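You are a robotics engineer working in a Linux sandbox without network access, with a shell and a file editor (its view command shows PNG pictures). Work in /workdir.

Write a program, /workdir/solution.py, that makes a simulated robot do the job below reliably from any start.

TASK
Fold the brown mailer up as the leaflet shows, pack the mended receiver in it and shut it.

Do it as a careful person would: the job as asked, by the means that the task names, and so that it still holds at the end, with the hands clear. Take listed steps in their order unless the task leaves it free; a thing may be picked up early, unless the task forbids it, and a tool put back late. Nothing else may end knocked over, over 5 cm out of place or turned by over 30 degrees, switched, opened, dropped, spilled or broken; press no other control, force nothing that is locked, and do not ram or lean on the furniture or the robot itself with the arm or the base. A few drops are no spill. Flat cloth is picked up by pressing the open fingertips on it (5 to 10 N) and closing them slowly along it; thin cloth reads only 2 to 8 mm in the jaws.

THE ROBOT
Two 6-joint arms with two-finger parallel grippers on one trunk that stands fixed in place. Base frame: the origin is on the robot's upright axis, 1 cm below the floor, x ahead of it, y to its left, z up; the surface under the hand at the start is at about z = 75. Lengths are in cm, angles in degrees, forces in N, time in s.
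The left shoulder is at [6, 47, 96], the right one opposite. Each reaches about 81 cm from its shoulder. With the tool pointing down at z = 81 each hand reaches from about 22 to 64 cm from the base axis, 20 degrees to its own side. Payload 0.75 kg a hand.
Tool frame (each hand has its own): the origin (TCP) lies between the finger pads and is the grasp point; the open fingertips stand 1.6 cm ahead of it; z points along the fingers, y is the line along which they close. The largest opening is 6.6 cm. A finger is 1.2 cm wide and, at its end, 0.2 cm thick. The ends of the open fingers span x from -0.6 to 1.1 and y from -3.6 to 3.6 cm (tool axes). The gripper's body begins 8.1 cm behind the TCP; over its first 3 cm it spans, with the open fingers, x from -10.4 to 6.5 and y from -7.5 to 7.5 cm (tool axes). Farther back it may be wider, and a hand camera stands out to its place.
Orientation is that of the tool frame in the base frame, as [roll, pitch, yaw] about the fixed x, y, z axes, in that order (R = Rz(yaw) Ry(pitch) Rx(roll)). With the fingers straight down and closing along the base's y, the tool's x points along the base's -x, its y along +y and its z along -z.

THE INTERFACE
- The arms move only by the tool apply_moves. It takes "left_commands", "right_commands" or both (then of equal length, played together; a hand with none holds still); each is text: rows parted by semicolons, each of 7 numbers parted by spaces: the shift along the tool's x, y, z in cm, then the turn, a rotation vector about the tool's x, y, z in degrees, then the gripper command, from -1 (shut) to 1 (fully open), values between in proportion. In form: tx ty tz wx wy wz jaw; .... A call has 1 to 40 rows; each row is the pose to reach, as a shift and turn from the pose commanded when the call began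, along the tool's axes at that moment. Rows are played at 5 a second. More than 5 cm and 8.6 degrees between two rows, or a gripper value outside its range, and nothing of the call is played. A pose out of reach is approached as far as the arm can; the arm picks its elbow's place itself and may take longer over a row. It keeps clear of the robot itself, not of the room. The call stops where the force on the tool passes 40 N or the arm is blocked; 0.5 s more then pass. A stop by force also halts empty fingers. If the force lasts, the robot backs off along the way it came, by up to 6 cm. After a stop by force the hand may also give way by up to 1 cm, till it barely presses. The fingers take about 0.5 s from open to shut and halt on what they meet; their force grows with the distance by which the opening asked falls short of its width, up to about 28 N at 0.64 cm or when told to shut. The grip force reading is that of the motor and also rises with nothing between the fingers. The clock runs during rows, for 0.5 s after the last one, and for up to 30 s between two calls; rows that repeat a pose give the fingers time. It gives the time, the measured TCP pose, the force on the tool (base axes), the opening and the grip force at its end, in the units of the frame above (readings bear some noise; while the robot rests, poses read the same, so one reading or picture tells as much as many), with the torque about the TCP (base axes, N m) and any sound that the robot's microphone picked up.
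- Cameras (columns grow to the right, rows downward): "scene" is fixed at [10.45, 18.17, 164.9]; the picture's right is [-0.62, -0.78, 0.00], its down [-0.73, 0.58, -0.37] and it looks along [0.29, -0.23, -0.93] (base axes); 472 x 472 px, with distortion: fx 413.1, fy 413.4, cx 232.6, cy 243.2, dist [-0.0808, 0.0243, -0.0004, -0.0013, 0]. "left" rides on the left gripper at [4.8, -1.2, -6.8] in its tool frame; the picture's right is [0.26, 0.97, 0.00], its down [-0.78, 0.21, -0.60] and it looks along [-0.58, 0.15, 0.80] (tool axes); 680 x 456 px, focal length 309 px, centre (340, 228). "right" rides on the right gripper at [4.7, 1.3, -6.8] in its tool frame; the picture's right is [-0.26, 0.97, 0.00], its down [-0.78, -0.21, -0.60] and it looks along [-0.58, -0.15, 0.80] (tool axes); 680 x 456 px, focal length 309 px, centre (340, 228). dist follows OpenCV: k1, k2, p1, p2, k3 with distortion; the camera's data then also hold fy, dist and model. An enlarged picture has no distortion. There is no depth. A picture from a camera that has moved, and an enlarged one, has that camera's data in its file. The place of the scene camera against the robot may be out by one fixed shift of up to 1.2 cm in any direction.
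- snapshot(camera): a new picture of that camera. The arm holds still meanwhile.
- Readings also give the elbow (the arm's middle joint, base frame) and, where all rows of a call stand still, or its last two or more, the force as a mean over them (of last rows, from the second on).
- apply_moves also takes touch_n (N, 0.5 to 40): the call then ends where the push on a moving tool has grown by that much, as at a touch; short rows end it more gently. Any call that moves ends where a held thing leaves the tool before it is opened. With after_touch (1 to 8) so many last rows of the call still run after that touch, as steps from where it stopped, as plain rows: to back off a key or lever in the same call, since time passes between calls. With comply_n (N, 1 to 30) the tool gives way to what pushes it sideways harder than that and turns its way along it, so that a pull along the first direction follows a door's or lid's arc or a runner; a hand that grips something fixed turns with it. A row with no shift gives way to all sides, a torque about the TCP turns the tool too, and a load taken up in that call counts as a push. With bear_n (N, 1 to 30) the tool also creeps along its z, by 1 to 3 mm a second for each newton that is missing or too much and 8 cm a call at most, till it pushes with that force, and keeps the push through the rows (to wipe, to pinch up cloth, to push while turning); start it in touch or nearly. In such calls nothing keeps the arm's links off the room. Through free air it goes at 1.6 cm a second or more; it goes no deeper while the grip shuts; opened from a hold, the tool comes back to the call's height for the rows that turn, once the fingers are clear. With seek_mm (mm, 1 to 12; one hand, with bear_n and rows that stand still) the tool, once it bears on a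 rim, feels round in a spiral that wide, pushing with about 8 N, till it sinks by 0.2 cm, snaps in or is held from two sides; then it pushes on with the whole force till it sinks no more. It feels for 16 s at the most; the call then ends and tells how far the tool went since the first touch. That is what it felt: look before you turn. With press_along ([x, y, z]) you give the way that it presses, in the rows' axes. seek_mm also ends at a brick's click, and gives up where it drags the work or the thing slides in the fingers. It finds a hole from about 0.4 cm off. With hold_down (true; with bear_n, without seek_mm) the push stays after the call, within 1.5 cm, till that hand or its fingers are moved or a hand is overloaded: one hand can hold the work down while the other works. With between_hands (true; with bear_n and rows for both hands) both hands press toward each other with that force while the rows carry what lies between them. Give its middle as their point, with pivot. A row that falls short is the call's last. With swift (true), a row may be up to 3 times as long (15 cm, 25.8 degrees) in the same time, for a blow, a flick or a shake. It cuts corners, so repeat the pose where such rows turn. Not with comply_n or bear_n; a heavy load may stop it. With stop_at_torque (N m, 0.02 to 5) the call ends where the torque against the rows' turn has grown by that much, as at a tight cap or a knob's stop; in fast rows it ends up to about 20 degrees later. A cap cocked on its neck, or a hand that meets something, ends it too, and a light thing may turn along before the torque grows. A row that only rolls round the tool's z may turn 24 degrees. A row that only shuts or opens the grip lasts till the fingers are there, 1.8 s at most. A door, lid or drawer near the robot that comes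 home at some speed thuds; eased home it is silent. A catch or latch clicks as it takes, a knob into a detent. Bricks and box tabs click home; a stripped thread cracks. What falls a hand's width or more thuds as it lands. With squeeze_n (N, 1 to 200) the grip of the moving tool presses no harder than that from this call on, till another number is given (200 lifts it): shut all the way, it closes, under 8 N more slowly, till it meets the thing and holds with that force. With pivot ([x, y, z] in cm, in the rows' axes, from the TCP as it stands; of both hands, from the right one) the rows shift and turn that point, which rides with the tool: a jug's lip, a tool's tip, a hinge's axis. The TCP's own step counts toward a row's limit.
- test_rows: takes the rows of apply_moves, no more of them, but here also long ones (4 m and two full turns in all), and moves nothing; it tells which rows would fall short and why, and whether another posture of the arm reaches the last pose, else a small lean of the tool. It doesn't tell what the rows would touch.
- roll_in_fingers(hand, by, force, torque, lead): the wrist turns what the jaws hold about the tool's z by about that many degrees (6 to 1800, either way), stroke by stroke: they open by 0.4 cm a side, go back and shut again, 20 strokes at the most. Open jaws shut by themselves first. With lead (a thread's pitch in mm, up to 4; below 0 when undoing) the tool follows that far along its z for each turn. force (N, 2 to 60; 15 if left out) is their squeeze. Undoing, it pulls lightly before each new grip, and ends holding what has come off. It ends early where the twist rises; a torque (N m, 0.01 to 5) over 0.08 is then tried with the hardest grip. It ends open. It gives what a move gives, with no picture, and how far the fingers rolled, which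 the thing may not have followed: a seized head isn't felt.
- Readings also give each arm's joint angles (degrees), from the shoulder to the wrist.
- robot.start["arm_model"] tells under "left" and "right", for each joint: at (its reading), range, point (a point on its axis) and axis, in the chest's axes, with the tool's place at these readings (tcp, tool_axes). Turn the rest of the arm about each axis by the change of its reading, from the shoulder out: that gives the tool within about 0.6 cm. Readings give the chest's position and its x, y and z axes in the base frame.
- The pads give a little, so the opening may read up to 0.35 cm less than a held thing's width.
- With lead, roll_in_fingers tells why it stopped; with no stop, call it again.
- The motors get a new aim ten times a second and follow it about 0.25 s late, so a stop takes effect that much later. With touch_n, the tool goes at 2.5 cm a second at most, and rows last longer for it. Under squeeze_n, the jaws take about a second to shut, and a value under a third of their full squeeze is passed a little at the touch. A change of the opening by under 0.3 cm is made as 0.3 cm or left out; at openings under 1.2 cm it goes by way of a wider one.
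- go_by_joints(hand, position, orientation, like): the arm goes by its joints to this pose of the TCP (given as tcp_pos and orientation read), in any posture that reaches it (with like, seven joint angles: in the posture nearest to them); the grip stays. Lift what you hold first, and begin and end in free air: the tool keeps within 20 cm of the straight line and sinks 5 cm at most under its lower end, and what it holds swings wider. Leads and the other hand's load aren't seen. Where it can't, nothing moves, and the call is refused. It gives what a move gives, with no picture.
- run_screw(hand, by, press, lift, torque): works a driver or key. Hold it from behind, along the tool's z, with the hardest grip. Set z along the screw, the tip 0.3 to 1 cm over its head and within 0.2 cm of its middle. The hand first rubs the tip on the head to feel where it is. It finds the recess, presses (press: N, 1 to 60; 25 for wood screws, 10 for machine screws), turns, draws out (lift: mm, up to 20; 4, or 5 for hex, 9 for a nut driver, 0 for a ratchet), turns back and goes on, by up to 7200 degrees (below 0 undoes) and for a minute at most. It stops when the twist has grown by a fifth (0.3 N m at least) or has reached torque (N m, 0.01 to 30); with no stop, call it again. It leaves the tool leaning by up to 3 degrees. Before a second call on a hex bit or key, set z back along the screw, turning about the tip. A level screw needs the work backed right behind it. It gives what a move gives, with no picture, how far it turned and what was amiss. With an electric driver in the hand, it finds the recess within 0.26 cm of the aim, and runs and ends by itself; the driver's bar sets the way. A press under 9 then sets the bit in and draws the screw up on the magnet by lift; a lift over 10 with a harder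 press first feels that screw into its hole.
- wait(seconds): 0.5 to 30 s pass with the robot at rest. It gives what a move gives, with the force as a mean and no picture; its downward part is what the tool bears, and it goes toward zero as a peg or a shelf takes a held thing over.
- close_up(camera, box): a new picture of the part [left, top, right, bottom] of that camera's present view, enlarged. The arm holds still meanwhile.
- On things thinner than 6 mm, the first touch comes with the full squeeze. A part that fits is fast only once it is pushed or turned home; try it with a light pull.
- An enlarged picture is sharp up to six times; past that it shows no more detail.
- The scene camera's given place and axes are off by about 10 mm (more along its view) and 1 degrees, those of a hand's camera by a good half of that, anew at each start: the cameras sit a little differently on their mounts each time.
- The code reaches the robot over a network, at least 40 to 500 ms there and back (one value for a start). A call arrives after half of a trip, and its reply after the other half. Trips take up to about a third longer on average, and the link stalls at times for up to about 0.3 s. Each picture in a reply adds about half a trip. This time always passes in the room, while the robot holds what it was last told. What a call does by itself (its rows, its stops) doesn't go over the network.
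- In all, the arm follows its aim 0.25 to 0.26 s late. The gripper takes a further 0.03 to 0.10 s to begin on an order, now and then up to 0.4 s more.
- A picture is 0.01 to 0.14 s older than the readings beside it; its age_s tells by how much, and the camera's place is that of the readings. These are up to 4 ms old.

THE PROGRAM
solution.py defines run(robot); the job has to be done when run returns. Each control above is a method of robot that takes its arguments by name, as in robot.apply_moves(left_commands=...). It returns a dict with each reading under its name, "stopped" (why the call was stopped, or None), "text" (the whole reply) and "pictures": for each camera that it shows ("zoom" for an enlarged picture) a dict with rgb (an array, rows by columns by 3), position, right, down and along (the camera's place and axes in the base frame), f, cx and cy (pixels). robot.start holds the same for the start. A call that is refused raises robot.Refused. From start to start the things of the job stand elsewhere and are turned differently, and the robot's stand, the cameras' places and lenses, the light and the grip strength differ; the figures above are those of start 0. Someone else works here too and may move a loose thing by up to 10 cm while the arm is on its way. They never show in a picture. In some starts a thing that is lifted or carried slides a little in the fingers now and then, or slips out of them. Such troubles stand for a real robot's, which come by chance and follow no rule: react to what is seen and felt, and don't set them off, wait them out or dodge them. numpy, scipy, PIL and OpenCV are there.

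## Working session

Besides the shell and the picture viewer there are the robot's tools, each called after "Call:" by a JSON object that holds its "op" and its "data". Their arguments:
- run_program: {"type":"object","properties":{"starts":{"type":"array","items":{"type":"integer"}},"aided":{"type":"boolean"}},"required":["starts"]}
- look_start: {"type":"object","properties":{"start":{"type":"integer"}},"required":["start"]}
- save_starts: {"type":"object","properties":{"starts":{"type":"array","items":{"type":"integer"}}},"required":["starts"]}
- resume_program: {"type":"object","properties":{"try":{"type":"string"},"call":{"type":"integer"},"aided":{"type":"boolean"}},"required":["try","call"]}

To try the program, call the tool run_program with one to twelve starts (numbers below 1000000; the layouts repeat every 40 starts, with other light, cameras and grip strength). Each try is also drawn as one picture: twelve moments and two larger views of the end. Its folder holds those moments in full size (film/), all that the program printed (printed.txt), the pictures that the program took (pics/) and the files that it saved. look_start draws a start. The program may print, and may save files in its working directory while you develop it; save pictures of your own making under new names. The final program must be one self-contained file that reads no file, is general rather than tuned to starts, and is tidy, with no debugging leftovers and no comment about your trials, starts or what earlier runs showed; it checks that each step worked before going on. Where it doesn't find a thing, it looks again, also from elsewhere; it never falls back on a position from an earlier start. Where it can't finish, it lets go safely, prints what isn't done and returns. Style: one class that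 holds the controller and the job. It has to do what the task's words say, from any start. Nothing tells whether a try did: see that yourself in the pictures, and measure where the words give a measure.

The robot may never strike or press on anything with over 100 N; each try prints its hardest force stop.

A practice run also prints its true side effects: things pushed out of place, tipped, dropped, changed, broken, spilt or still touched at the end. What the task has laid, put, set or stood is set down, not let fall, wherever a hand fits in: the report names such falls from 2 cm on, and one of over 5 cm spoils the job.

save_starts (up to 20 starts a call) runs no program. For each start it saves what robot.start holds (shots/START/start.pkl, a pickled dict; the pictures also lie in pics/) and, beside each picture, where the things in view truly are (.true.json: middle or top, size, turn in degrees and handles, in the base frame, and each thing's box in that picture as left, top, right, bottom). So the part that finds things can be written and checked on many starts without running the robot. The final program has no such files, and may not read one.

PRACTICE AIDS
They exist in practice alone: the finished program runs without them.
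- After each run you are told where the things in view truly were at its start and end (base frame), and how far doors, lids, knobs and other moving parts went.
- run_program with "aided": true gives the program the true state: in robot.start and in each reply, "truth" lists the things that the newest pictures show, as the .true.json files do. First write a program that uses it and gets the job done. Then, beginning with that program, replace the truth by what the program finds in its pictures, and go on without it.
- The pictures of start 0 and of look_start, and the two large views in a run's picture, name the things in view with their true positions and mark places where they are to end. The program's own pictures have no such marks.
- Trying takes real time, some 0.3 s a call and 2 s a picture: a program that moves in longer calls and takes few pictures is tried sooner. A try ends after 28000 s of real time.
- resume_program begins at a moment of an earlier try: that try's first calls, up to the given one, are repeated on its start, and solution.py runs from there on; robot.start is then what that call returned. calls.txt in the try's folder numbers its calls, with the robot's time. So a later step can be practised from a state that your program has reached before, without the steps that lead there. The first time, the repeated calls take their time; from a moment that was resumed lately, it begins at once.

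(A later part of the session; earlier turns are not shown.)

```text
truly, parts that move: brown mailer right inner wall turns from 90 (shut) to 0 (open) degrees: -0 at the start, -0 to 108.5 on the way, 84.7 at the end; brown mailer right wall top turns from 90 (shut) to 0 (open) degrees: -0 at the start, -0.5 to 98.6 on the way, 94.5 at the end; brown mailer right back ear turns from 90 (shut) to 0 (open) degrees: 0 at the start, -30.6 to 152.6 on the way, 89.4 at the end; brown mailer right outer wall turns from 90 (shut) to 0 (open) degrees: -0 at the start, -0 to 90.5 on the way, 89.5 at the end; brown mailer right lid wing turns from 90 (shut) to 0 (open) degrees: 0 at the start, 0 to 149.1 on the way, 88.8 at the end; brown mailer left outer wall turns from 90 (shut) to 0 (open) degrees: -0 at the start, -0 to 90.4 on the way, 89.5 at the end; brown mailer left wall top turns from 90 (shut) to 0 (open) degrees: -0 at the start, -0 to 98.4 on the way, 94.6 at the end; brown mailer left inner wall turns from 90 (shut) to 0 (open) degrees: -0 at the start, -0 to 109.7 on the way, 84.6 at the end
The receiver is packed and the mailer is shut.

start 143: the program ran to its end; ended at 1059 s after 359 calls; force stops 0; side effects: none; picture: runs/123_start143/film.png
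truly, at the start (base frame, cm): brown mailer middle [30.8, 9.4, 74.7], turned -84.0 degrees; mended receiver middle [51.8, -12.4, 75.7], turned 33.0 degrees; brown mailer inside top [31.2, 9.4, 74.8], turned -84.0 degrees; car chassis middle [45.1, -66.7, 81.6], turned -87.0 degrees; finned controller middle [34.7, -83.3, 75.7], turned -87.0 degrees; car motor middle [42.0, -83.9, 75.8], turned -87.0 degrees; racing wheel middle [40.8, -47.7, 78.1], turned -177.0 degrees; brown mailer left outer wall middle [29.6, 20.3, 74.7], turned to -0.0 degrees (shut 90.0, open 0.0); brown mailer left wall top middle [29.3, 23.3, 74.7], turned to -0.0 degrees (shut 90.0, open 0.0); brown mailer left back ear middle [37.3, 20.4, 74.7], turned to 0.0 degrees (shut 90.0, open 0.0); small receiver middle [35.0, -89.5, 75.5], turned -87.0 degrees; brown mailer left inner wall middle [29.0, 26.2, 74.7], turned to -0.0 degrees (shut 90.0, open 0.0); brown mailer left front ear middle [22.1, 18.7, 74.7], turned to -0.0 degrees (shut 90.0, open 0.0); front bumper middle [48.8, -85.5, 75.4], turned -87.0 degrees; brown mailer back wall middle [38.5, 10.2, 74.7], turned to -0.0 degrees (shut 90.0, open 0.0); brown mailer front wall middle [23.0, 8.6, 74.7], turned to 0.0 degrees (shut 90.0, open 0.0)
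truly, at the end (base frame, cm): brown mailer right wall top middle [37.5, -4.3, 80.0], turned to 90.2 degrees (shut 90.0, open 0.0); brown mailer left wall top middle [37.8, 11.8, 80.0], turned to 85.8 degrees (shut 90.0, open 0.0); brown mailer right outer wall middle [37.5, -4.6, 77.4], turned to 89.5 degrees (shut 90.0, open 0.0); brown mailer left outer wall middle [37.8, 12.1, 77.4], turned to 89.5 degrees (shut 90.0, open 0.0); brown mailer right lid wing middle [37.6, -3.5, 77.9], turned to 88.8 degrees (shut 90.0, open 0.0); brown mailer left lid wing middle [37.8, 11.0, 77.9], turned to 88.8 degrees (shut 90.0, open 0.0); brown mailer right inner wall middle [37.5, -3.9, 77.4], turned to 89.0 degrees (shut 90.0, open 0.0); brown mailer left inner wall middle [37.8, 11.4, 77.5], turned to 93.4 degrees (shut 90.0, open 0.0); brown mailer lid middle [37.7, 3.8, 79.8], turned to 91.5 degrees (shut 90.0, open 0.0); brown mailer front wall middle [32.5, 3.8, 77.3], turned to 89.3 degrees (shut 90.0, open 0.0); brown mailer tuck flap middle [32.8, 3.8, 77.2], turned to 88.0 degrees (shut 90.0, open 0.0); brown mailer back wall middle [42.7, 3.7, 77.4], turned to 91.2 degrees (shut 90.0, open 0.0); car battery middle [52.9, -39.4, 75.6], turned -87.0 degrees; wheel board middle [36.3, -44.5, 75.1], turned -87.0 degrees; leaflet middle [69.2, 6.9, 87.8], turned -87.0 degrees
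truly, parts that move: brown mailer left outer wall turns from 90 (shut) to 0 (open) degrees: -0 at the start, -0 to 90.4 on the way, 89.5 at the end; brown mailer left wall top turns from 90 (shut) to 0 (open) degrees: -0 at the start, -0 to 98.4 on the way, 85.8 at the end; brown mailer left back ear turns from 90 (shut) to 0 (open) degrees: 0 at the start, -27.8 to 150.8 on the way, 89.4 at the end; brown mailer left inner wall turns from 90 (shut) to 0 (open) degrees: -0 at the start, -0 to 113.1 on the way, 93.4 at the end; brown mailer left front ear turns from 90 (shut) to 0 (open) degrees: -0 at the start, -28.6 to 149.8 on the way, 89.4 at the end; brown mailer back wall turns from 90 (shut) to 0 (open) degrees: -0 at the start, -0 to 148.2 on the way, 91.2 at the end; brown mailer front wall turns from 90 (shut) to 0 (open) degrees: 0 at the start, 0 to 147 on the way, 89.3 at the end; brown mailer left lid wing turns from 90 (shut) to 0 (open) degrees: 0 at the start, -19.1 to 145 on the way, 88.8 at the end
The receiver is packed and the mailer is shut.
```

```bash
cd /workdir && ls runs | grep '^123' && ls runs/123_start132 && ls runs/123_start132/pics | wc -l && ls runs/123_start132/film && cat runs/123_start132/printed.txt && md5sum solution.py && wc solution.py
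```

```text
123_start132
123_start133
123_start134
123_start135
123_start136
123_start137
123_start138
123_start139
123_start140
123_start141
123_start142
123_start143
calls.txt
film
film.png
pics
printed.txt
solution.py
208
00_0s.png
01_32s.png
02_87s.png
03_116s.png
04_177s.png
05_259s.png
06_362s.png
07_508s.png
08_700s.png
09_821s.png
10_966s.png
11_1099s.png
The receiver is packed and the mailer is shut.
c072e37e6f64186a26e5ebc49fdbc86a  solution.py
 1609 10134 86604 solution.py
```

View /workdir/runs/123_start132/film.png

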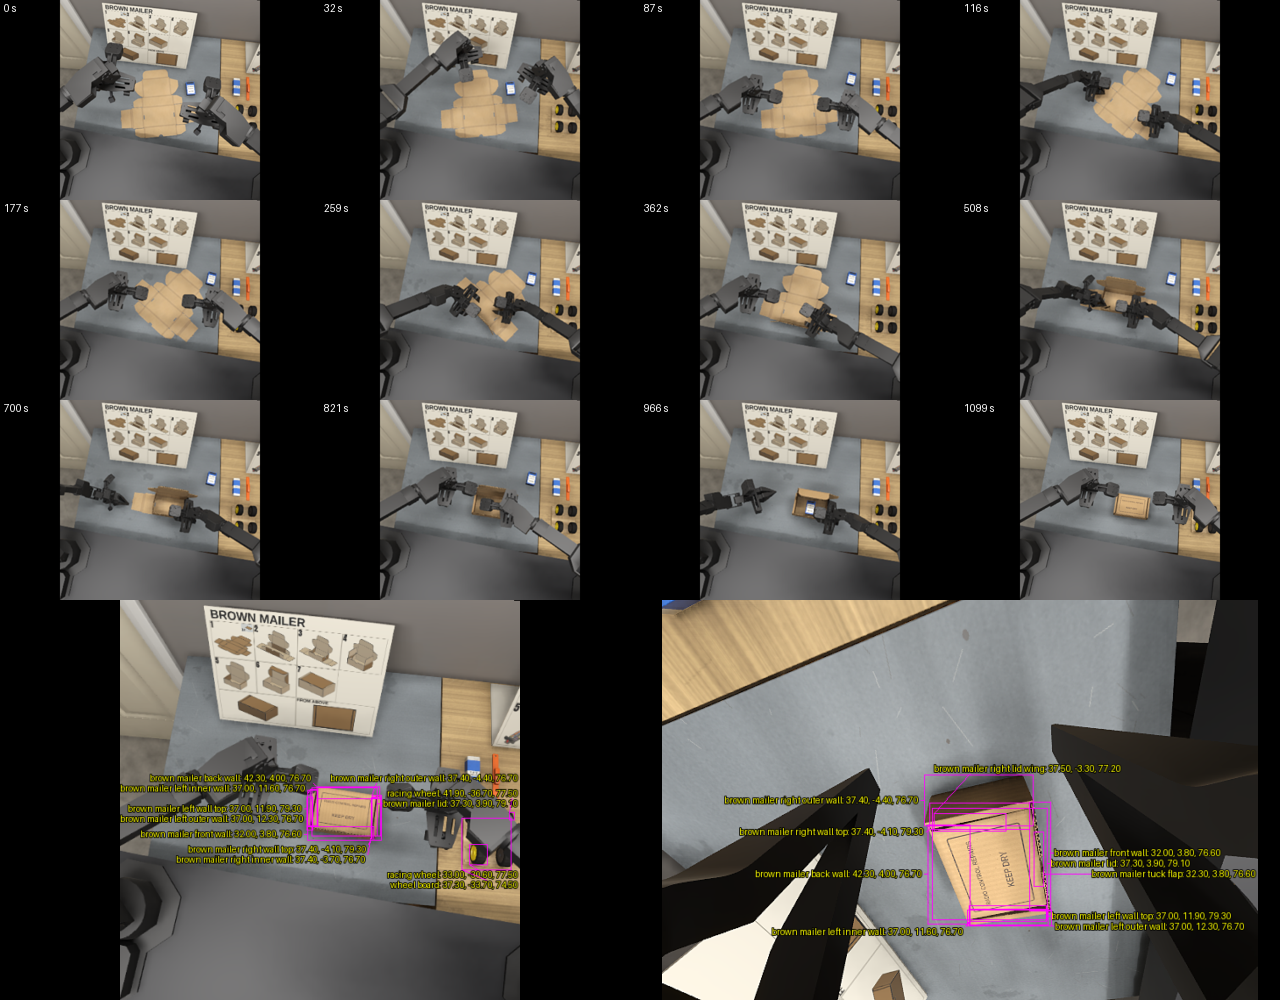

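Call:
{"op": "run_program", "data": {"starts": [144,145,146,147,148,149,150,151,152,153,154,155]}}

```text
start 144: the program ran to its end; ended at 1082 s after 371 calls; force stops 0; side effects: none; picture: runs/124_start144/film.png
truly, at the start (base frame, cm): brown mailer middle [28.6, 14.4, 74.6], turned -60.0 degrees; mended receiver middle [45.1, -18.4, 75.7], turned 67.0 degrees; brown mailer inside top [28.9, 14.6, 74.8], turned -60.0 degrees; brown mailer left lid wing middle [37.5, 30.0, 74.6], turned to 0.0 degrees (shut 90.0, open 0.0); brown mailer lid middle [42.0, 22.0, 74.6], turned to -0.0 degrees (shut 90.0, open 0.0); brown mailer tuck flap middle [48.3, 25.6, 74.6], turned to -0.0 degrees (shut 90.0, open 0.0); brown mailer left back ear middle [30.2, 27.1, 74.6], turned to 0.0 degrees (shut 90.0, open 0.0); brown mailer back wall middle [35.4, 18.3, 74.6], turned to -0.0 degrees (shut 90.0, open 0.0); brown mailer right lid wing middle [46.6, 14.2, 74.6], turned to 0.0 degrees (shut 90.0, open 0.0); brown mailer left outer wall middle [23.1, 24.0, 74.6], turned to -0.0 degrees (shut 90.0, open 0.0); brown mailer left wall top middle [21.6, 26.6, 74.6], turned to -0.0 degrees (shut 90.0, open 0.0); brown mailer right back ear middle [40.3, 9.3, 74.6], turned to 0.0 degrees (shut 90.0, open 0.0); brown mailer right front ear middle [26.9, 1.7, 74.6], turned to -0.0 degrees (shut 90.0, open 0.0); brown mailer right inner wall middle [36.9, -0.3, 74.6], turned to -0.0 degrees (shut 90.0, open 0.0); brown mailer left inner wall middle [20.2, 29.1, 74.6], turned to -0.0 degrees (shut 90.0, open 0.0); brown mailer right wall top middle [35.5, 2.3, 74.6], turned to -0.0 degrees (shut 90.0, open 0.0)
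truly, at the end (base frame, cm): brown mailer left wall top middle [37.2, 10.6, 79.9], turned to 90.5 degrees (shut 90.0, open 0.0); brown mailer right wall top middle [37.0, -5.4, 79.9], turned to 94.9 degrees (shut 90.0, open 0.0); brown mailer left outer wall middle [37.2, 11.0, 77.3], turned to 89.5 degrees (shut 90.0, open 0.0); brown mailer right outer wall middle [37.0, -5.7, 77.3], turned to 89.5 degrees (shut 90.0, open 0.0); brown mailer left lid wing middle [37.3, 9.8, 77.8], turned to 88.8 degrees (shut 90.0, open 0.0); brown mailer right lid wing middle [37.1, -4.6, 77.8], turned to 89.6 degrees (shut 90.0, open 0.0); brown mailer left inner wall middle [37.2, 10.3, 77.3], turned to 88.8 degrees (shut 90.0, open 0.0); brown mailer right inner wall middle [37.0, -5.0, 77.3], turned to 84.3 degrees (shut 90.0, open 0.0); brown mailer lid middle [37.2, 2.6, 79.7], turned to 91.5 degrees (shut 90.0, open 0.0); brown mailer front wall middle [32.0, 2.7, 77.2], turned to 89.3 degrees (shut 90.0, open 0.0); brown mailer tuck flap middle [32.3, 2.7, 77.2], turned to 88.0 degrees (shut 90.0, open 0.0); racing wheel middle [41.7, -34.9, 78.1], turned 5.0 degrees; racing wheel middle [33.3, -35.7, 78.1], turned 5.0 degrees; brown mailer back wall middle [42.2, 2.6, 77.3], turned to 91.2 degrees (shut 90.0, open 0.0); wheel board middle [37.7, -38.7, 75.1], turned -85.0 degrees; car battery middle [54.1, -32.9, 75.6], turned -85.0 degrees
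truly, parts that move: brown mailer left lid wing turns from 90 (shut) to 0 (open) degrees: 0 at the start, -19.3 to 145.2 on the way, 88.8 at the end; brown mailer lid turns from 90 (shut) to 0 (open) degrees: -0 at the start, -3.3 to 91.5 on the way, 91.5 at the end; brown mailer tuck flap turns from 90 (shut) to 0 (open) degrees: -0 at the start, -0 to 117.2 on the way, 88 at the end; brown mailer left back ear turns from 90 (shut) to 0 (open) degrees: 0 at the start, -29.1 to 150 on the way, 89.4 at the end; brown mailer back wall turns from 90 (shut) to 0 (open) degrees: -0 at the start, -0 to 148.6 on the way, 91.2 at the end; brown mailer right lid wing turns from 90 (shut) to 0 (open) degrees: 0 at the start, 0 to 153 on the way, 89.6 at the end; brown mailer left outer wall turns from 90 (shut) to 0 (open) degrees: -0 at the start, -0 to 90.2 on the way, 89.5 at the end; brown mailer left wall top turns from 90 (shut) to 0 (open) degrees: -0 at the start, -0 to 98.3 on the way, 90.5 at the end
The receiver is packed and the mailer is shut.

start 145: the program ran to its end; ended at 1025 s after 357 calls; force stops 0; side effects: none; picture: runs/124_start145/film.png
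truly, at the start (base frame, cm): brown mailer middle [29.3, 10.8, 74.6], turned -73.0 degrees; mended receiver middle [37.9, -12.6, 75.7], turned 56.0 degrees; brown mailer inside top [29.7, 10.9, 74.8], turned -73.0 degrees; brown mailer left lid wing middle [41.5, 24.0, 74.6], turned to 0.0 degrees (shut 90.0, open 0.0); brown mailer left back ear middle [33.7, 22.8, 74.6], turned to 0.0 degrees (shut 90.0, open 0.0); brown mailer back wall middle [36.8, 13.1, 74.6], turned to -0.0 degrees (shut 90.0, open 0.0); brown mailer lid middle [44.1, 15.3, 74.6], turned to -0.0 degrees (shut 90.0, open 0.0); brown mailer right front ear middle [24.9, -1.2, 74.6], turned to -0.0 degrees (shut 90.0, open 0.0); brown mailer right wall top middle [33.3, -2.6, 74.6], turned to -0.0 degrees (shut 90.0, open 0.0); brown mailer right inner wall middle [34.1, -5.4, 74.6], turned to -0.0 degrees (shut 90.0, open 0.0); brown mailer right outer wall middle [32.4, 0.3, 74.6], turned to -0.0 degrees (shut 90.0, open 0.0); brown mailer left outer wall middle [26.1, 21.3, 74.6], turned to -0.0 degrees (shut 90.0, open 0.0); brown mailer left wall top middle [25.3, 24.2, 74.6], turned to -0.0 degrees (shut 90.0, open 0.0); brown mailer left inner wall middle [24.4, 27.0, 74.6], turned to -0.0 degrees (shut 90.0, open 0.0); brown mailer tuck flap middle [51.0, 17.3, 74.6], turned to -0.0 degrees (shut 90.0, open 0.0); brown mailer right back ear middle [39.6, 3.2, 74.6], turned to 0.0 degrees (shut 90.0, open 0.0)
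truly, at the end (base frame, cm): brown mailer right wall top middle [37.3, -4.0, 79.9], turned to 93.3 degrees (shut 90.0, open 0.0); brown mailer left wall top middle [36.8, 12.0, 80.0], turned to 84.9 degrees (shut 90.0, open 0.0); brown mailer right outer wall middle [37.3, -4.4, 77.3], turned to 89.5 degrees (shut 90.0, open 0.0); brown mailer left outer wall middle [36.8, 12.3, 77.3], turned to 89.5 degrees (shut 90.0, open 0.0); brown mailer right lid wing middle [37.4, -3.2, 77.8], turned to 88.8 degrees (shut 90.0, open 0.0); brown mailer left lid wing middle [36.9, 11.2, 77.8], turned to 88.8 degrees (shut 90.0, open 0.0); brown mailer right inner wall middle [37.3, -3.6, 77.3], turned to 85.9 degrees (shut 90.0, open 0.0); brown mailer left inner wall middle [36.8, 11.6, 77.4], turned to 94.3 degrees (shut 90.0, open 0.0); brown mailer lid middle [37.1, 4.0, 79.7], turned to 91.5 degrees (shut 90.0, open 0.0); racing wheel middle [38.5, -32.1, 78.1], turned -1.0 degrees; racing wheel middle [30.1, -32.0, 78.1], turned -1.0 degrees; brown mailer front wall middle [31.9, 3.8, 77.2], turned to 89.3 degrees (shut 90.0, open 0.0); brown mailer tuck flap middle [32.2, 3.8, 77.2], turned to 88.0 degrees (shut 90.0, open 0.0); brown mailer back wall middle [42.2, 4.2, 77.3], turned to 91.2 degrees (shut 90.0, open 0.0); wheel board middle [34.2, -35.5, 75.1], turned -91.0 degrees; car battery middle [51.1, -31.5, 75.6], turned -91.0 degrees
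truly, parts that move: brown mailer left lid wing turns from 90 (shut) to 0 (open) degrees: 0 at the start, -16.3 to 143.7 on the way, 88.8 at the end; brown mailer left back ear turns from 90 (shut) to 0 (open) degrees: 0 at the start, -28.2 to 148.9 on the way, 89.4 at the end; brown mailer back wall turns from 90 (shut) to 0 (open) degrees: -0 at the start, -0 to 148.3 on the way, 91.2 at the end; brown mailer lid turns from 90 (shut) to 0 (open) degrees: -0 at the start, -5.4 to 91.5 on the way, 91.5 at the end; brown mailer right front ear turns from 90 (shut) to 0 (open) degrees: -0 at the start, -32.9 to 153.6 on the way, 89.4 at the end; brown mailer right wall top turns from 90 (shut) to 0 (open) degrees: -0 at the start, -0.5 to 98.3 on the way, 93.3 at the end; brown mailer right inner wall turns from 90 (shut) to 0 (open) degrees: -0 at the start, -0 to 108.1 on the way, 85.9 at the end; brown mailer right outer wall turns from 90 (shut) to 0 (open) degrees: -0 at the start, -0 to 90.5 on the way, 89.5 at the end
The receiver is packed and the mailer is shut.

start 146: the program ran to its end; ended at 984 s after 344 calls; force stops 0; side effects: none; picture: runs/124_start146/film.png
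truly, at the start (base frame, cm): brown mailer middle [32.3, -4.9, 74.7], turned -94.0 degrees; mended receiver middle [53.8, -21.6, 75.8], turned -122.0 degrees; brown mailer inside top [32.7, -4.9, 74.9], turned -94.0 degrees; brown mailer right inner wall middle [31.2, -21.7, 74.7], turned to -0.0 degrees (shut 90.0, open 0.0); brown mailer right wall top middle [31.4, -18.9, 74.7], turned to -0.0 degrees (shut 90.0, open 0.0); brown mailer right outer wall middle [31.6, -15.9, 74.7], turned to -0.0 degrees (shut 90.0, open 0.0); brown mailer right back ear middle [39.3, -15.6, 74.7], turned to 0.0 degrees (shut 90.0, open 0.0); brown mailer right lid wing middle [47.2, -15.1, 74.7], turned to 0.0 degrees (shut 90.0, open 0.0); brown mailer right front ear middle [24.0, -14.6, 74.7], turned to -0.0 degrees (shut 90.0, open 0.0); brown mailer left front ear middle [25.4, 5.8, 74.7], turned to -0.0 degrees (shut 90.0, open 0.0); brown mailer left outer wall middle [33.1, 6.1, 74.7], turned to -0.0 degrees (shut 90.0, open 0.0); brown mailer left wall top middle [33.3, 9.1, 74.7], turned to -0.0 degrees (shut 90.0, open 0.0); brown mailer left inner wall middle [33.5, 11.9, 74.7], turned to -0.0 degrees (shut 90.0, open 0.0); brown mailer back wall middle [40.1, -5.4, 74.7], turned to -0.0 degrees (shut 90.0, open 0.0); brown mailer front wall middle [24.6, -4.4, 74.7], turned to 0.0 degrees (shut 90.0, open 0.0); brown mailer left back ear middle [40.7, 4.8, 74.7], turned to 0.0 degrees (shut 90.0, open 0.0)
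truly, at the end (base frame, cm): brown mailer left wall top middle [37.4, 11.8, 80.1], turned to 82.4 degrees (shut 90.0, open 0.0); brown mailer right wall top middle [37.7, -4.2, 80.0], turned to 94.3 degrees (shut 90.0, open 0.0); brown mailer right outer wall middle [37.7, -4.6, 77.4], turned to 89.5 degrees (shut 90.0, open 0.0); brown mailer left outer wall middle [37.4, 12.2, 77.4], turned to 89.5 degrees (shut 90.0, open 0.0); brown mailer right lid wing middle [37.7, -3.4, 77.9], turned to 88.8 degrees (shut 90.0, open 0.0); brown mailer left lid wing middle [37.5, 11.0, 77.9], turned to 88.8 degrees (shut 90.0, open 0.0); brown mailer left inner wall middle [37.4, 11.4, 77.6], turned to 96.8 degrees (shut 90.0, open 0.0); brown mailer right inner wall middle [37.7, -3.8, 77.4], turned to 84.9 degrees (shut 90.0, open 0.0); brown mailer lid middle [37.6, 3.8, 79.8], turned to 91.4 degrees (shut 90.0, open 0.0); brown mailer front wall middle [32.4, 3.7, 77.3], turned to 89.3 degrees (shut 90.0, open 0.0); brown mailer tuck flap middle [32.7, 3.7, 77.3], turned to 88.0 degrees (shut 90.0, open 0.0); brown mailer back wall middle [42.6, 3.9, 77.4], turned to 91.2 degrees (shut 90.0, open 0.0); racing wheel middle [33.1, -46.8, 78.2], turned -5.0 degrees; racing wheel middle [41.4, -47.5, 78.2], turned -5.0 degrees; wheel board middle [36.9, -50.5, 75.2], turned -95.0 degrees; car battery middle [54.0, -47.7, 75.7], turned -95.0 degrees
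truly, parts that move: brown mailer right inner wall turns from 90 (shut) to 0 (open) degrees: -0 at the start, -0 to 109.8 on the way, 84.9 at the end; brown mailer right wall top turns from 90 (shut) to 0 (open) degrees: -0 at the start, -0.6 to 98.4 on the way, 94.3 at the end; brown mailer right outer wall turns from 90 (shut) to 0 (open) degrees: -0 at the start, -0 to 90.4 on the way, 89.5 at the end; brown mailer right back ear turns from 90 (shut) to 0 (open) degrees: 0 at the start, -27.7 to 154.8 on the way, 89.4 at the end; brown mailer right lid wing turns from 90 (shut) to 0 (open) degrees: 0 at the start, 0 to 145.6 on the way, 88.8 at the end; brown mailer right front ear turns from 90 (shut) to 0 (open) degrees: -0 at the start, -40.1 to 149 on the way, 89.4 at the end; brown mailer left front ear turns from 90 (shut) to 0 (open) degrees: -0 at the start, -40.1 to 148.9 on the way, 89.4 at the end; brown mailer left outer wall turns from 90 (shut) to 0 (open) degrees: -0 at the start, -0 to 90.4 on the way, 89.5 at the end
The receiver is packed and the mailer is shut.

start 147: the program ran to its end; ended at 1037 s after 342 calls; force stops 0; side effects: none; picture: runs/124_start147/film.png
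truly, at the start (base frame, cm): brown mailer middle [31.2, 7.4, 74.2], turned -76.0 degrees; mended receiver middle [43.7, -12.5, 75.3], turned 113.0 degrees; brown mailer inside top [31.6, 7.5, 74.4], turned -76.0 degrees; brown mailer right inner wall middle [35.3, -9.0, 74.2], turned to -0.0 degrees (shut 90.0, open 0.0); brown mailer right wall top middle [34.6, -6.2, 74.2], turned to -0.0 degrees (shut 90.0, open 0.0); brown mailer right outer wall middle [33.9, -3.3, 74.2], turned to -0.0 degrees (shut 90.0, open 0.0); brown mailer left outer wall middle [28.5, 18.0, 74.2], turned to -0.0 degrees (shut 90.0, open 0.0); brown mailer left back ear middle [36.1, 19.1, 74.2], turned to 0.0 degrees (shut 90.0, open 0.0); brown mailer back wall middle [38.8, 9.3, 74.2], turned to -0.0 degrees (shut 90.0, open 0.0); brown mailer right front ear middle [26.2, -4.4, 74.2], turned to -0.0 degrees (shut 90.0, open 0.0); brown mailer left wall top middle [27.8, 20.9, 74.2], turned to -0.0 degrees (shut 90.0, open 0.0); brown mailer left front ear middle [21.3, 15.4, 74.2], turned to -0.0 degrees (shut 90.0, open 0.0); brown mailer right back ear middle [41.1, -0.7, 74.2], turned to 0.0 degrees (shut 90.0, open 0.0); racing wheel middle [33.9, -29.3, 77.7], turned -1.0 degrees; brown mailer front wall middle [23.6, 5.5, 74.2], turned to 0.0 degrees (shut 90.0, open 0.0); brown mailer left inner wall middle [27.1, 23.7, 74.2], turned to -0.0 degrees (shut 90.0, open 0.0)
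truly, at the end (base frame, cm): brown mailer left wall top middle [37.2, 13.6, 79.5], turned to 94.6 degrees (shut 90.0, open 0.0); brown mailer right wall top middle [37.4, -2.5, 79.5], turned to 90.3 degrees (shut 90.0, open 0.0); brown mailer left outer wall middle [37.2, 13.9, 76.9], turned to 89.5 degrees (shut 90.0, open 0.0); brown mailer right outer wall middle [37.4, -2.8, 76.9], turned to 89.5 degrees (shut 90.0, open 0.0); brown mailer left lid wing middle [37.3, 12.8, 77.4], turned to 88.8 degrees (shut 90.0, open 0.0); brown mailer right lid wing middle [37.5, -1.7, 77.4], turned to 88.8 degrees (shut 90.0, open 0.0); brown mailer left inner wall middle [37.2, 13.2, 76.9], turned to 84.6 degrees (shut 90.0, open 0.0); brown mailer right inner wall middle [37.4, -2.1, 77.0], turned to 88.9 degrees (shut 90.0, open 0.0); racing wheel middle [33.9, -29.3, 77.7], turned -1.0 degrees; racing wheel middle [42.3, -29.5, 77.7], turned -1.0 degrees; brown mailer lid middle [37.4, 5.6, 79.3], turned to 91.5 degrees (shut 90.0, open 0.0); brown mailer front wall middle [32.1, 5.5, 76.8], turned to 89.3 degrees (shut 90.0, open 0.0); brown mailer tuck flap middle [32.4, 5.5, 76.8], turned to 88.0 degrees (shut 90.0, open 0.0); brown mailer back wall middle [42.4, 5.6, 76.9], turned to 91.2 degrees (shut 90.0, open 0.0); wheel board middle [38.0, -32.8, 74.7], turned -91.0 degrees; racing wheel middle [33.8, -36.1, 77.7], turned 179.0 degrees
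truly, parts that move: brown mailer right inner wall turns from 90 (shut) to 0 (open) degrees: -0 at the start, -0 to 109 on the way, 88.9 at the end; brown mailer right wall top turns from 90 (shut) to 0 (open) degrees: -0 at the start, -0.5 to 98.2 on the way, 90.3 at the end; brown mailer right outer wall turns from 90 (shut) to 0 (open) degrees: -0 at the start, -0 to 90.4 on the way, 89.5 at the end; brown mailer left outer wall turns from 90 (shut) to 0 (open) degrees: -0 at the start, -0 to 89.9 on the way, 89.5 at the end; brown mailer left back ear turns from 90 (shut) to 0 (open) degrees: 0 at the start, -30.7 to 146.9 on the way, 89.4 at the end; brown mailer back wall turns from 90 (shut) to 0 (open) degrees: -0 at the start, -0 to 141.8 on the way, 91.2 at the end; brown mailer right front ear turns from 90 (shut) to 0 (open) degrees: -0 at the start, -49.2 to 155.3 on the way, 89.4 at the end; brown mailer left wall top turns from 90 (shut) to 0 (open) degrees: -0 at the start, -0 to 98.3 on the way, 94.6 at the end
The receiver is packed and the mailer is shut.

start 148: the program ran to its end; ended at 1017 s after 345 calls; force stops 0; side effects: none; picture: runs/124_start148/film.png
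truly, at the start (base frame, cm): brown mailer middle [38.3, 4.7, 74.1], turned -106.0 degrees; mended receiver middle [51.2, -25.3, 75.2], turned 62.0 degrees; brown mailer inside top [38.7, 4.6, 74.3], turned -106.0 degrees; brown mailer right inner wall middle [33.5, -11.4, 74.1], turned to -0.0 degrees (shut 90.0, open 0.0); brown mailer right wall top middle [34.3, -8.7, 74.1], turned to -0.0 degrees (shut 90.0, open 0.0); brown mailer right back ear middle [42.7, -7.2, 74.1], turned to 0.0 degrees (shut 90.0, open 0.0); brown mailer right outer wall middle [35.2, -5.8, 74.1], turned to -0.0 degrees (shut 90.0, open 0.0); brown mailer left front ear middle [33.8, 16.7, 74.1], turned to -0.0 degrees (shut 90.0, open 0.0); brown mailer right lid wing middle [50.6, -8.4, 74.1], turned to 0.0 degrees (shut 90.0, open 0.0); brown mailer front wall middle [30.8, 6.9, 74.1], turned to 0.0 degrees (shut 90.0, open 0.0); brown mailer right front ear middle [28.0, -2.9, 74.1], turned to -0.0 degrees (shut 90.0, open 0.0); brown mailer left outer wall middle [41.4, 15.3, 74.1], turned to -0.0 degrees (shut 90.0, open 0.0); brown mailer left wall top middle [42.2, 18.2, 74.1], turned to -0.0 degrees (shut 90.0, open 0.0); brown mailer left inner wall middle [43.1, 20.9, 74.1], turned to -0.0 degrees (shut 90.0, open 0.0); brown mailer back wall middle [45.8, 2.5, 74.1], turned to -0.0 degrees (shut 90.0, open 0.0); brown mailer left back ear middle [48.5, 12.4, 74.1], turned to 0.0 degrees (shut 90.0, open 0.0)
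truly, at the end (base frame, cm): brown mailer left wall top middle [37.0, 11.8, 79.4], turned to 90.2 degrees (shut 90.0, open 0.0); brown mailer right wall top middle [37.2, -4.3, 79.4], turned to 94.3 degrees (shut 90.0, open 0.0); brown mailer left outer wall middle [37.0, 12.1, 76.8], turned to 89.5 degrees (shut 90.0, open 0.0); brown mailer right outer wall middle [37.2, -4.6, 76.8], turned to 89.5 degrees (shut 90.0, open 0.0); brown mailer left lid wing middle [37.0, 11.0, 77.3], turned to 88.8 degrees (shut 90.0, open 0.0); brown mailer right lid wing middle [37.3, -3.5, 77.3], turned to 88.8 degrees (shut 90.0, open 0.0); brown mailer left inner wall middle [37.0, 11.4, 76.9], turned to 89.1 degrees (shut 90.0, open 0.0); brown mailer right inner wall middle [37.2, -3.9, 76.8], turned to 84.9 degrees (shut 90.0, open 0.0); brown mailer lid middle [37.1, 3.7, 79.2], turned to 91.5 degrees (shut 90.0, open 0.0); brown mailer front wall middle [31.9, 3.7, 76.8], turned to 89.3 degrees (shut 90.0, open 0.0); brown mailer tuck flap middle [32.2, 3.7, 76.7], turned to 88.0 degrees (shut 90.0, open 0.0); brown mailer back wall middle [42.2, 3.8, 76.8], turned to 91.2 degrees (shut 90.0, open 0.0); racing wheel middle [32.2, -48.2, 77.6], turned -2.0 degrees; racing wheel middle [40.6, -48.4, 77.6], turned -2.0 degrees; leaflet middle [72.7, -3.9, 87.3], turned -93.0 degrees; wheel board middle [36.2, -51.7, 74.6], turned -92.0 degrees
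truly, parts that move: brown mailer right inner wall turns from 90 (shut) to 0 (open) degrees: -0 at the start, -0 to 110.8 on the way, 84.9 at the end; brown mailer right wall top turns from 90 (shut) to 0 (open) degrees: -0 at the start, -0.5 to 98.3 on the way, 94.3 at the end; brown mailer right back ear turns from 90 (shut) to 0 (open) degrees: 0 at the start, -29.7 to 149.5 on the way, 89.4 at the end; brown mailer right outer wall turns from 90 (shut) to 0 (open) degrees: -0 at the start, -0 to 90.4 on the way, 89.5 at the end; brown mailer left front ear turns from 90 (shut) to 0 (open) degrees: -0 at the start, -43.2 to 148.1 on the way, 89.4 at the end; brown mailer right lid wing turns from 90 (shut) to 0 (open) degrees: 0 at the start, 0 to 148.3 on the way, 88.8 at the end; brown mailer front wall turns from 90 (shut) to 0 (open) degrees: 0 at the start, 0 to 150.4 on the way, 89.3 at the end; brown mailer right front ear turns from 90 (shut) to 0 (open) degrees: -0 at the start, -43.2 to 154.1 on the way, 89.4 at the end
The receiver is packed and the mailer is shut.

start 149: the program ran to its end; ended at 1132 s after 369 calls; force stops 0; side effects: none; picture: runs/124_start149/film.png
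truly, at the start (base frame, cm): brown mailer middle [32.8, 12.0, 73.9], turned -85.0 degrees; mended receiver middle [42.9, -7.6, 75.0], turned -123.0 degrees; brown mailer inside top [33.2, 12.1, 74.1], turned -85.0 degrees; brown mailer right inner wall middle [34.3, -4.8, 73.9], turned to -0.0 degrees (shut 90.0, open 0.0); brown mailer right wall top middle [34.0, -1.9, 73.9], turned to -0.0 degrees (shut 90.0, open 0.0); brown mailer right outer wall middle [33.8, 1.1, 73.9], turned to -0.0 degrees (shut 90.0, open 0.0); brown mailer right front ear middle [26.1, 1.1, 73.9], turned to -0.0 degrees (shut 90.0, open 0.0); brown mailer right back ear middle [41.3, 2.5, 73.9], turned to 0.0 degrees (shut 90.0, open 0.0); brown mailer right lid wing middle [49.0, 4.4, 73.9], turned to 0.0 degrees (shut 90.0, open 0.0); racing wheel middle [33.7, -31.3, 77.4], turned 1.0 degrees; racing wheel middle [42.1, -31.1, 77.4], turned 1.0 degrees; brown mailer left outer wall middle [31.7, 23.0, 73.9], turned to -0.0 degrees (shut 90.0, open 0.0); brown mailer front wall middle [25.0, 11.3, 73.9], turned to 0.0 degrees (shut 90.0, open 0.0); brown mailer left front ear middle [24.2, 21.5, 73.9], turned to -0.0 degrees (shut 90.0, open 0.0); brown mailer back wall middle [40.5, 12.7, 73.9], turned to -0.0 degrees (shut 90.0, open 0.0); brown mailer left wall top middle [31.5, 26.0, 73.9], turned to -0.0 degrees (shut 90.0, open 0.0)
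truly, at the end (base frame, cm): brown mailer right wall top middle [37.5, -4.0, 79.2], turned to 92.2 degrees (shut 90.0, open 0.0); brown mailer left wall top middle [37.5, 12.0, 79.3], turned to 82.3 degrees (shut 90.0, open 0.0); brown mailer right outer wall middle [37.5, -4.3, 76.6], turned to 89.5 degrees (shut 90.0, open 0.0); brown mailer right lid wing middle [37.5, -3.2, 77.1], turned to 88.8 degrees (shut 90.0, open 0.0); brown mailer left outer wall middle [37.5, 12.4, 76.6], turned to 89.5 degrees (shut 90.0, open 0.0); brown mailer right inner wall middle [37.5, -3.6, 76.6], turned to 87.0 degrees (shut 90.0, open 0.0); brown mailer left lid wing middle [37.5, 11.3, 77.1], turned to 88.8 degrees (shut 90.0, open 0.0); brown mailer left inner wall middle [37.5, 11.7, 76.8], turned to 96.8 degrees (shut 90.0, open 0.0); racing wheel middle [33.7, -31.3, 77.4], turned 1.0 degrees; brown mailer lid middle [37.5, 4.0, 79.0], turned to 91.5 degrees (shut 90.0, open 0.0); racing wheel middle [42.1, -31.1, 77.4], turned 1.0 degrees; brown mailer front wall middle [32.3, 4.0, 76.6], turned to 89.3 degrees (shut 90.0, open 0.0); brown mailer tuck flap middle [32.6, 4.0, 76.5], turned to 88.0 degrees (shut 90.0, open 0.0); brown mailer back wall middle [42.6, 4.0, 76.6], turned to 91.2 degrees (shut 90.0, open 0.0); wheel board middle [37.8, -34.6, 74.4], turned -89.0 degrees; racing wheel middle [33.8, -38.1, 77.4], turned -179.0 degrees
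truly, parts that move: brown mailer right inner wall turns from 90 (shut) to 0 (open) degrees: -0 at the start, -0 to 110.8 on the way, 87 at the end; brown mailer right wall top turns from 90 (shut) to 0 (open) degrees: -0 at the start, -0.5 to 98.1 on the way, 92.2 at the end; brown mailer right outer wall turns from 90 (shut) to 0 (open) degrees: -0 at the start, -0 to 90.5 on the way, 89.5 at the end; brown mailer right front ear turns from 90 (shut) to 0 (open) degrees: -0 at the start, -41.7 to 153.6 on the way, 89.4 at the end; brown mailer right back ear turns from 90 (shut) to 0 (open) degrees: 0 at the start, -31.9 to 152.9 on the way, 89.4 at the end; brown mailer right lid wing turns from 90 (shut) to 0 (open) degrees: 0 at the start, 0 to 145.6 on the way, 88.8 at the end; brown mailer left outer wall turns from 90 (shut) to 0 (open) degrees: -0 at the start, -0 to 90.4 on the way, 89.5 at the end; brown mailer front wall turns from 90 (shut) to 0 (open) degrees: 0 at the start, 0 to 150 on the way, 89.3 at the end
The receiver is packed and the mailer is shut.

start 150: the program ran to its end; ended at 1011 s after 357 calls; force stops 0; side effects: none; picture: runs/124_start150/film.png
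truly, at the start (base frame, cm): brown mailer middle [38.2, 13.9, 74.1], turned -116.0 degrees; mended receiver middle [41.8, -16.3, 75.1], turned -172.0 degrees; brown mailer inside top [38.6, 13.7, 74.2], turned -116.0 degrees; brown mailer left inner wall middle [45.7, 29.0, 74.1], turned to -0.0 degrees (shut 90.0, open 0.0); brown mailer left wall top middle [44.4, 26.4, 74.1], turned to -0.0 degrees (shut 90.0, open 0.0); brown mailer right inner wall middle [30.7, -1.3, 74.1], turned to -0.0 degrees (shut 90.0, open 0.0); brown mailer left outer wall middle [43.1, 23.7, 74.1], turned to -0.0 degrees (shut 90.0, open 0.0); brown mailer right wall top middle [32.0, 1.3, 74.1], turned to -0.0 degrees (shut 90.0, open 0.0); brown mailer left front ear middle [35.9, 26.4, 74.1], turned to -0.0 degrees (shut 90.0, open 0.0); brown mailer right outer wall middle [33.4, 4.0, 74.1], turned to -0.0 degrees (shut 90.0, open 0.0); brown mailer right front ear middle [26.8, 8.1, 74.1], turned to -0.0 degrees (shut 90.0, open 0.0); brown mailer left back ear middle [49.6, 19.6, 74.1], turned to 0.0 degrees (shut 90.0, open 0.0); brown mailer right back ear middle [40.6, 1.3, 74.1], turned to 0.0 degrees (shut 90.0, open 0.0); brown mailer front wall middle [31.3, 17.3, 74.1], turned to 0.0 degrees (shut 90.0, open 0.0); brown mailer right lid wing middle [48.1, -1.2, 74.1], turned to 0.0 degrees (shut 90.0, open 0.0); brown mailer left lid wing middle [56.2, 15.2, 74.1], turned to 0.0 degrees (shut 90.0, open 0.0)
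truly, at the end (base frame, cm): brown mailer left wall top middle [37.2, 11.3, 79.3], turned to 94.1 degrees (shut 90.0, open 0.0); brown mailer right wall top middle [37.6, -4.8, 79.3], turned to 94.2 degrees (shut 90.0, open 0.0); brown mailer right outer wall middle [37.6, -5.1, 76.7], turned to 89.5 degrees (shut 90.0, open 0.0); brown mailer left outer wall middle [37.2, 11.6, 76.7], turned to 89.5 degrees (shut 90.0, open 0.0); brown mailer left lid wing middle [37.3, 10.5, 77.2], turned to 88.8 degrees (shut 90.0, open 0.0); brown mailer right lid wing middle [37.6, -4.0, 77.2], turned to 88.8 degrees (shut 90.0, open 0.0); brown mailer right inner wall middle [37.6, -4.4, 76.8], turned to 85.0 degrees (shut 90.0, open 0.0); brown mailer left inner wall middle [37.2, 10.9, 76.8], turned to 85.1 degrees (shut 90.0, open 0.0); brown mailer lid middle [37.4, 3.3, 79.1], turned to 91.5 degrees (shut 90.0, open 0.0); brown mailer front wall middle [32.2, 3.1, 76.7], turned to 89.3 degrees (shut 90.0, open 0.0); brown mailer tuck flap middle [32.5, 3.1, 76.6], turned to 88.0 degrees (shut 90.0, open 0.0); brown mailer back wall middle [42.5, 3.4, 76.7], turned to 91.2 degrees (shut 90.0, open 0.0); racing wheel middle [38.8, -36.5, 77.5], turned -4.0 degrees; racing wheel middle [30.5, -35.9, 77.5], turned -4.0 degrees; wheel board middle [34.3, -39.6, 74.5], turned -94.0 degrees; car battery middle [51.4, -36.6, 75.0], turned -94.0 degrees
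truly, parts that move: brown mailer left inner wall turns from 90 (shut) to 0 (open) degrees: -0 at the start, -0 to 109.9 on the way, 85.1 at the end; brown mailer left wall top turns from 90 (shut) to 0 (open) degrees: -0 at the start, -0 to 97.5 on the way, 94.1 at the end; brown mailer right inner wall turns from 90 (shut) to 0 (open) degrees: -0 at the start, -0 to 109.3 on the way, 85 at the end; brown mailer left outer wall turns from 90 (shut) to 0 (open) degrees: -0 at the start, -0 to 90.4 on the way, 89.5 at the end; brown mailer right wall top turns from 90 (shut) to 0 (open) degrees: -0 at the start, -0.6 to 98.2 on the way, 94.2 at the end; brown mailer left front ear turns from 90 (shut) to 0 (open) degrees: -0 at the start, -49 to 144.9 on the way, 89.4 at the end; brown mailer right outer wall turns from 90 (shut) to 0 (open) degrees: -0 at the start, -0 to 90.4 on the way, 89.5 at the end; brown mailer right front ear turns from 90 (shut) to 0 (open) degrees: -0 at the start, -49 to 149.1 on the way, 89.4 at the end
The receiver is packed and the mailer is shut.

start 151: the program ran to its end; ended at 1073 s after 355 calls; force stops 0; side effects: none; picture: runs/124_start151/film.png
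truly, at the start (base frame, cm): brown mailer middle [33.9, 15.2, 74.4], turned -105.0 degrees; mended receiver middle [45.6, -10.4, 75.5], turned 73.0 degrees; brown mailer inside top [34.3, 15.1, 74.6], turned -105.0 degrees; brown mailer left inner wall middle [38.2, 31.5, 74.4], turned to -0.0 degrees (shut 90.0, open 0.0); brown mailer left back ear middle [43.9, 23.1, 74.4], turned to 0.0 degrees (shut 90.0, open 0.0); brown mailer left wall top middle [37.4, 28.7, 74.4], turned to -0.0 degrees (shut 90.0, open 0.0); brown mailer left outer wall middle [36.7, 25.8, 74.4], turned to -0.0 degrees (shut 90.0, open 0.0); brown mailer left lid wing middle [51.2, 20.1, 74.4], turned to 0.0 degrees (shut 90.0, open 0.0); brown mailer right inner wall middle [29.6, -1.2, 74.4], turned to -0.0 degrees (shut 90.0, open 0.0); brown mailer right wall top middle [30.3, 1.6, 74.4], turned to -0.0 degrees (shut 90.0, open 0.0); brown mailer right back ear middle [38.7, 3.3, 74.4], turned to 0.0 degrees (shut 90.0, open 0.0); brown mailer left front ear middle [29.1, 27.0, 74.4], turned to -0.0 degrees (shut 90.0, open 0.0); brown mailer right outer wall middle [31.1, 4.5, 74.4], turned to -0.0 degrees (shut 90.0, open 0.0); brown mailer back wall middle [41.4, 13.2, 74.4], turned to -0.0 degrees (shut 90.0, open 0.0); brown mailer right lid wing middle [46.6, 2.4, 74.4], turned to 0.0 degrees (shut 90.0, open 0.0); brown mailer lid middle [48.8, 11.3, 74.4], turned to -0.0 degrees (shut 90.0, open 0.0)
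truly, at the end (base frame, cm): brown mailer right wall top middle [37.7, -4.9, 79.7], turned to 94.3 degrees (shut 90.0, open 0.0); brown mailer left wall top middle [38.0, 11.1, 79.7], turned to 89.7 degrees (shut 90.0, open 0.0); brown mailer right outer wall middle [37.7, -5.3, 77.1], turned to 89.5 degrees (shut 90.0, open 0.0); brown mailer left outer wall middle [38.0, 11.4, 77.1], turned to 89.5 degrees (shut 90.0, open 0.0); brown mailer right lid wing middle [37.8, -4.2, 77.6], turned to 88.8 degrees (shut 90.0, open 0.0); brown mailer right inner wall middle [37.7, -4.6, 77.1], turned to 84.9 degrees (shut 90.0, open 0.0); brown mailer left lid wing middle [38.1, 10.3, 77.6], turned to 88.8 degrees (shut 90.0, open 0.0); brown mailer left inner wall middle [38.0, 10.7, 77.2], turned to 89.5 degrees (shut 90.0, open 0.0); brown mailer lid middle [37.9, 3.1, 79.5], turned to 91.5 degrees (shut 90.0, open 0.0); brown mailer front wall middle [32.7, 3.2, 77.0], turned to 89.3 degrees (shut 90.0, open 0.0); brown mailer tuck flap middle [33.0, 3.2, 77.0], turned to 88.0 degrees (shut 90.0, open 0.0); brown mailer back wall middle [43.0, 3.0, 77.1], turned to 91.2 degrees (shut 90.0, open 0.0); racing wheel middle [32.8, -35.6, 77.9], turned -4.0 degrees; racing wheel middle [41.2, -36.1, 77.9], turned -4.0 degrees; wheel board middle [36.7, -39.2, 74.9], turned -94.0 degrees; racing wheel middle [32.4, -42.4, 77.9], turned 176.0 degrees
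truly, parts that move: brown mailer left inner wall turns from 90 (shut) to 0 (open) degrees: -0 at the start, -0 to 108.6 on the way, 89.5 at the end; brown mailer left back ear turns from 90 (shut) to 0 (open) degrees: 0 at the start, -27.8 to 152 on the way, 89.4 at the end; brown mailer left wall top turns from 90 (shut) to 0 (open) degrees: -0 at the start, -0 to 98.4 on the way, 89.7 at the end; brown mailer left outer wall turns from 90 (shut) to 0 (open) degrees: -0 at the start, -0 to 90.4 on the way, 89.5 at the end; brown mailer left lid wing turns from 90 (shut) to 0 (open) degrees: 0 at the start, -17.3 to 138.5 on the way, 88.8 at the end; brown mailer right inner wall turns from 90 (shut) to 0 (open) degrees: -0 at the start, -0 to 108.7 on the way, 84.9 at the end; brown mailer right wall top turns from 90 (shut) to 0 (open) degrees: -0 at the start, -0.6 to 98.3 on the way, 94.3 at the end; brown mailer right back ear turns from 90 (shut) to 0 (open) degrees: 0 at the start, -27.8 to 150.4 on the way, 89.4 at the end
The receiver is packed and the mailer is shut.

start 152: the program ran to its end; ended at 984 s after 353 calls; force stops 0; side effects: none; picture: runs/124_start152/film.png
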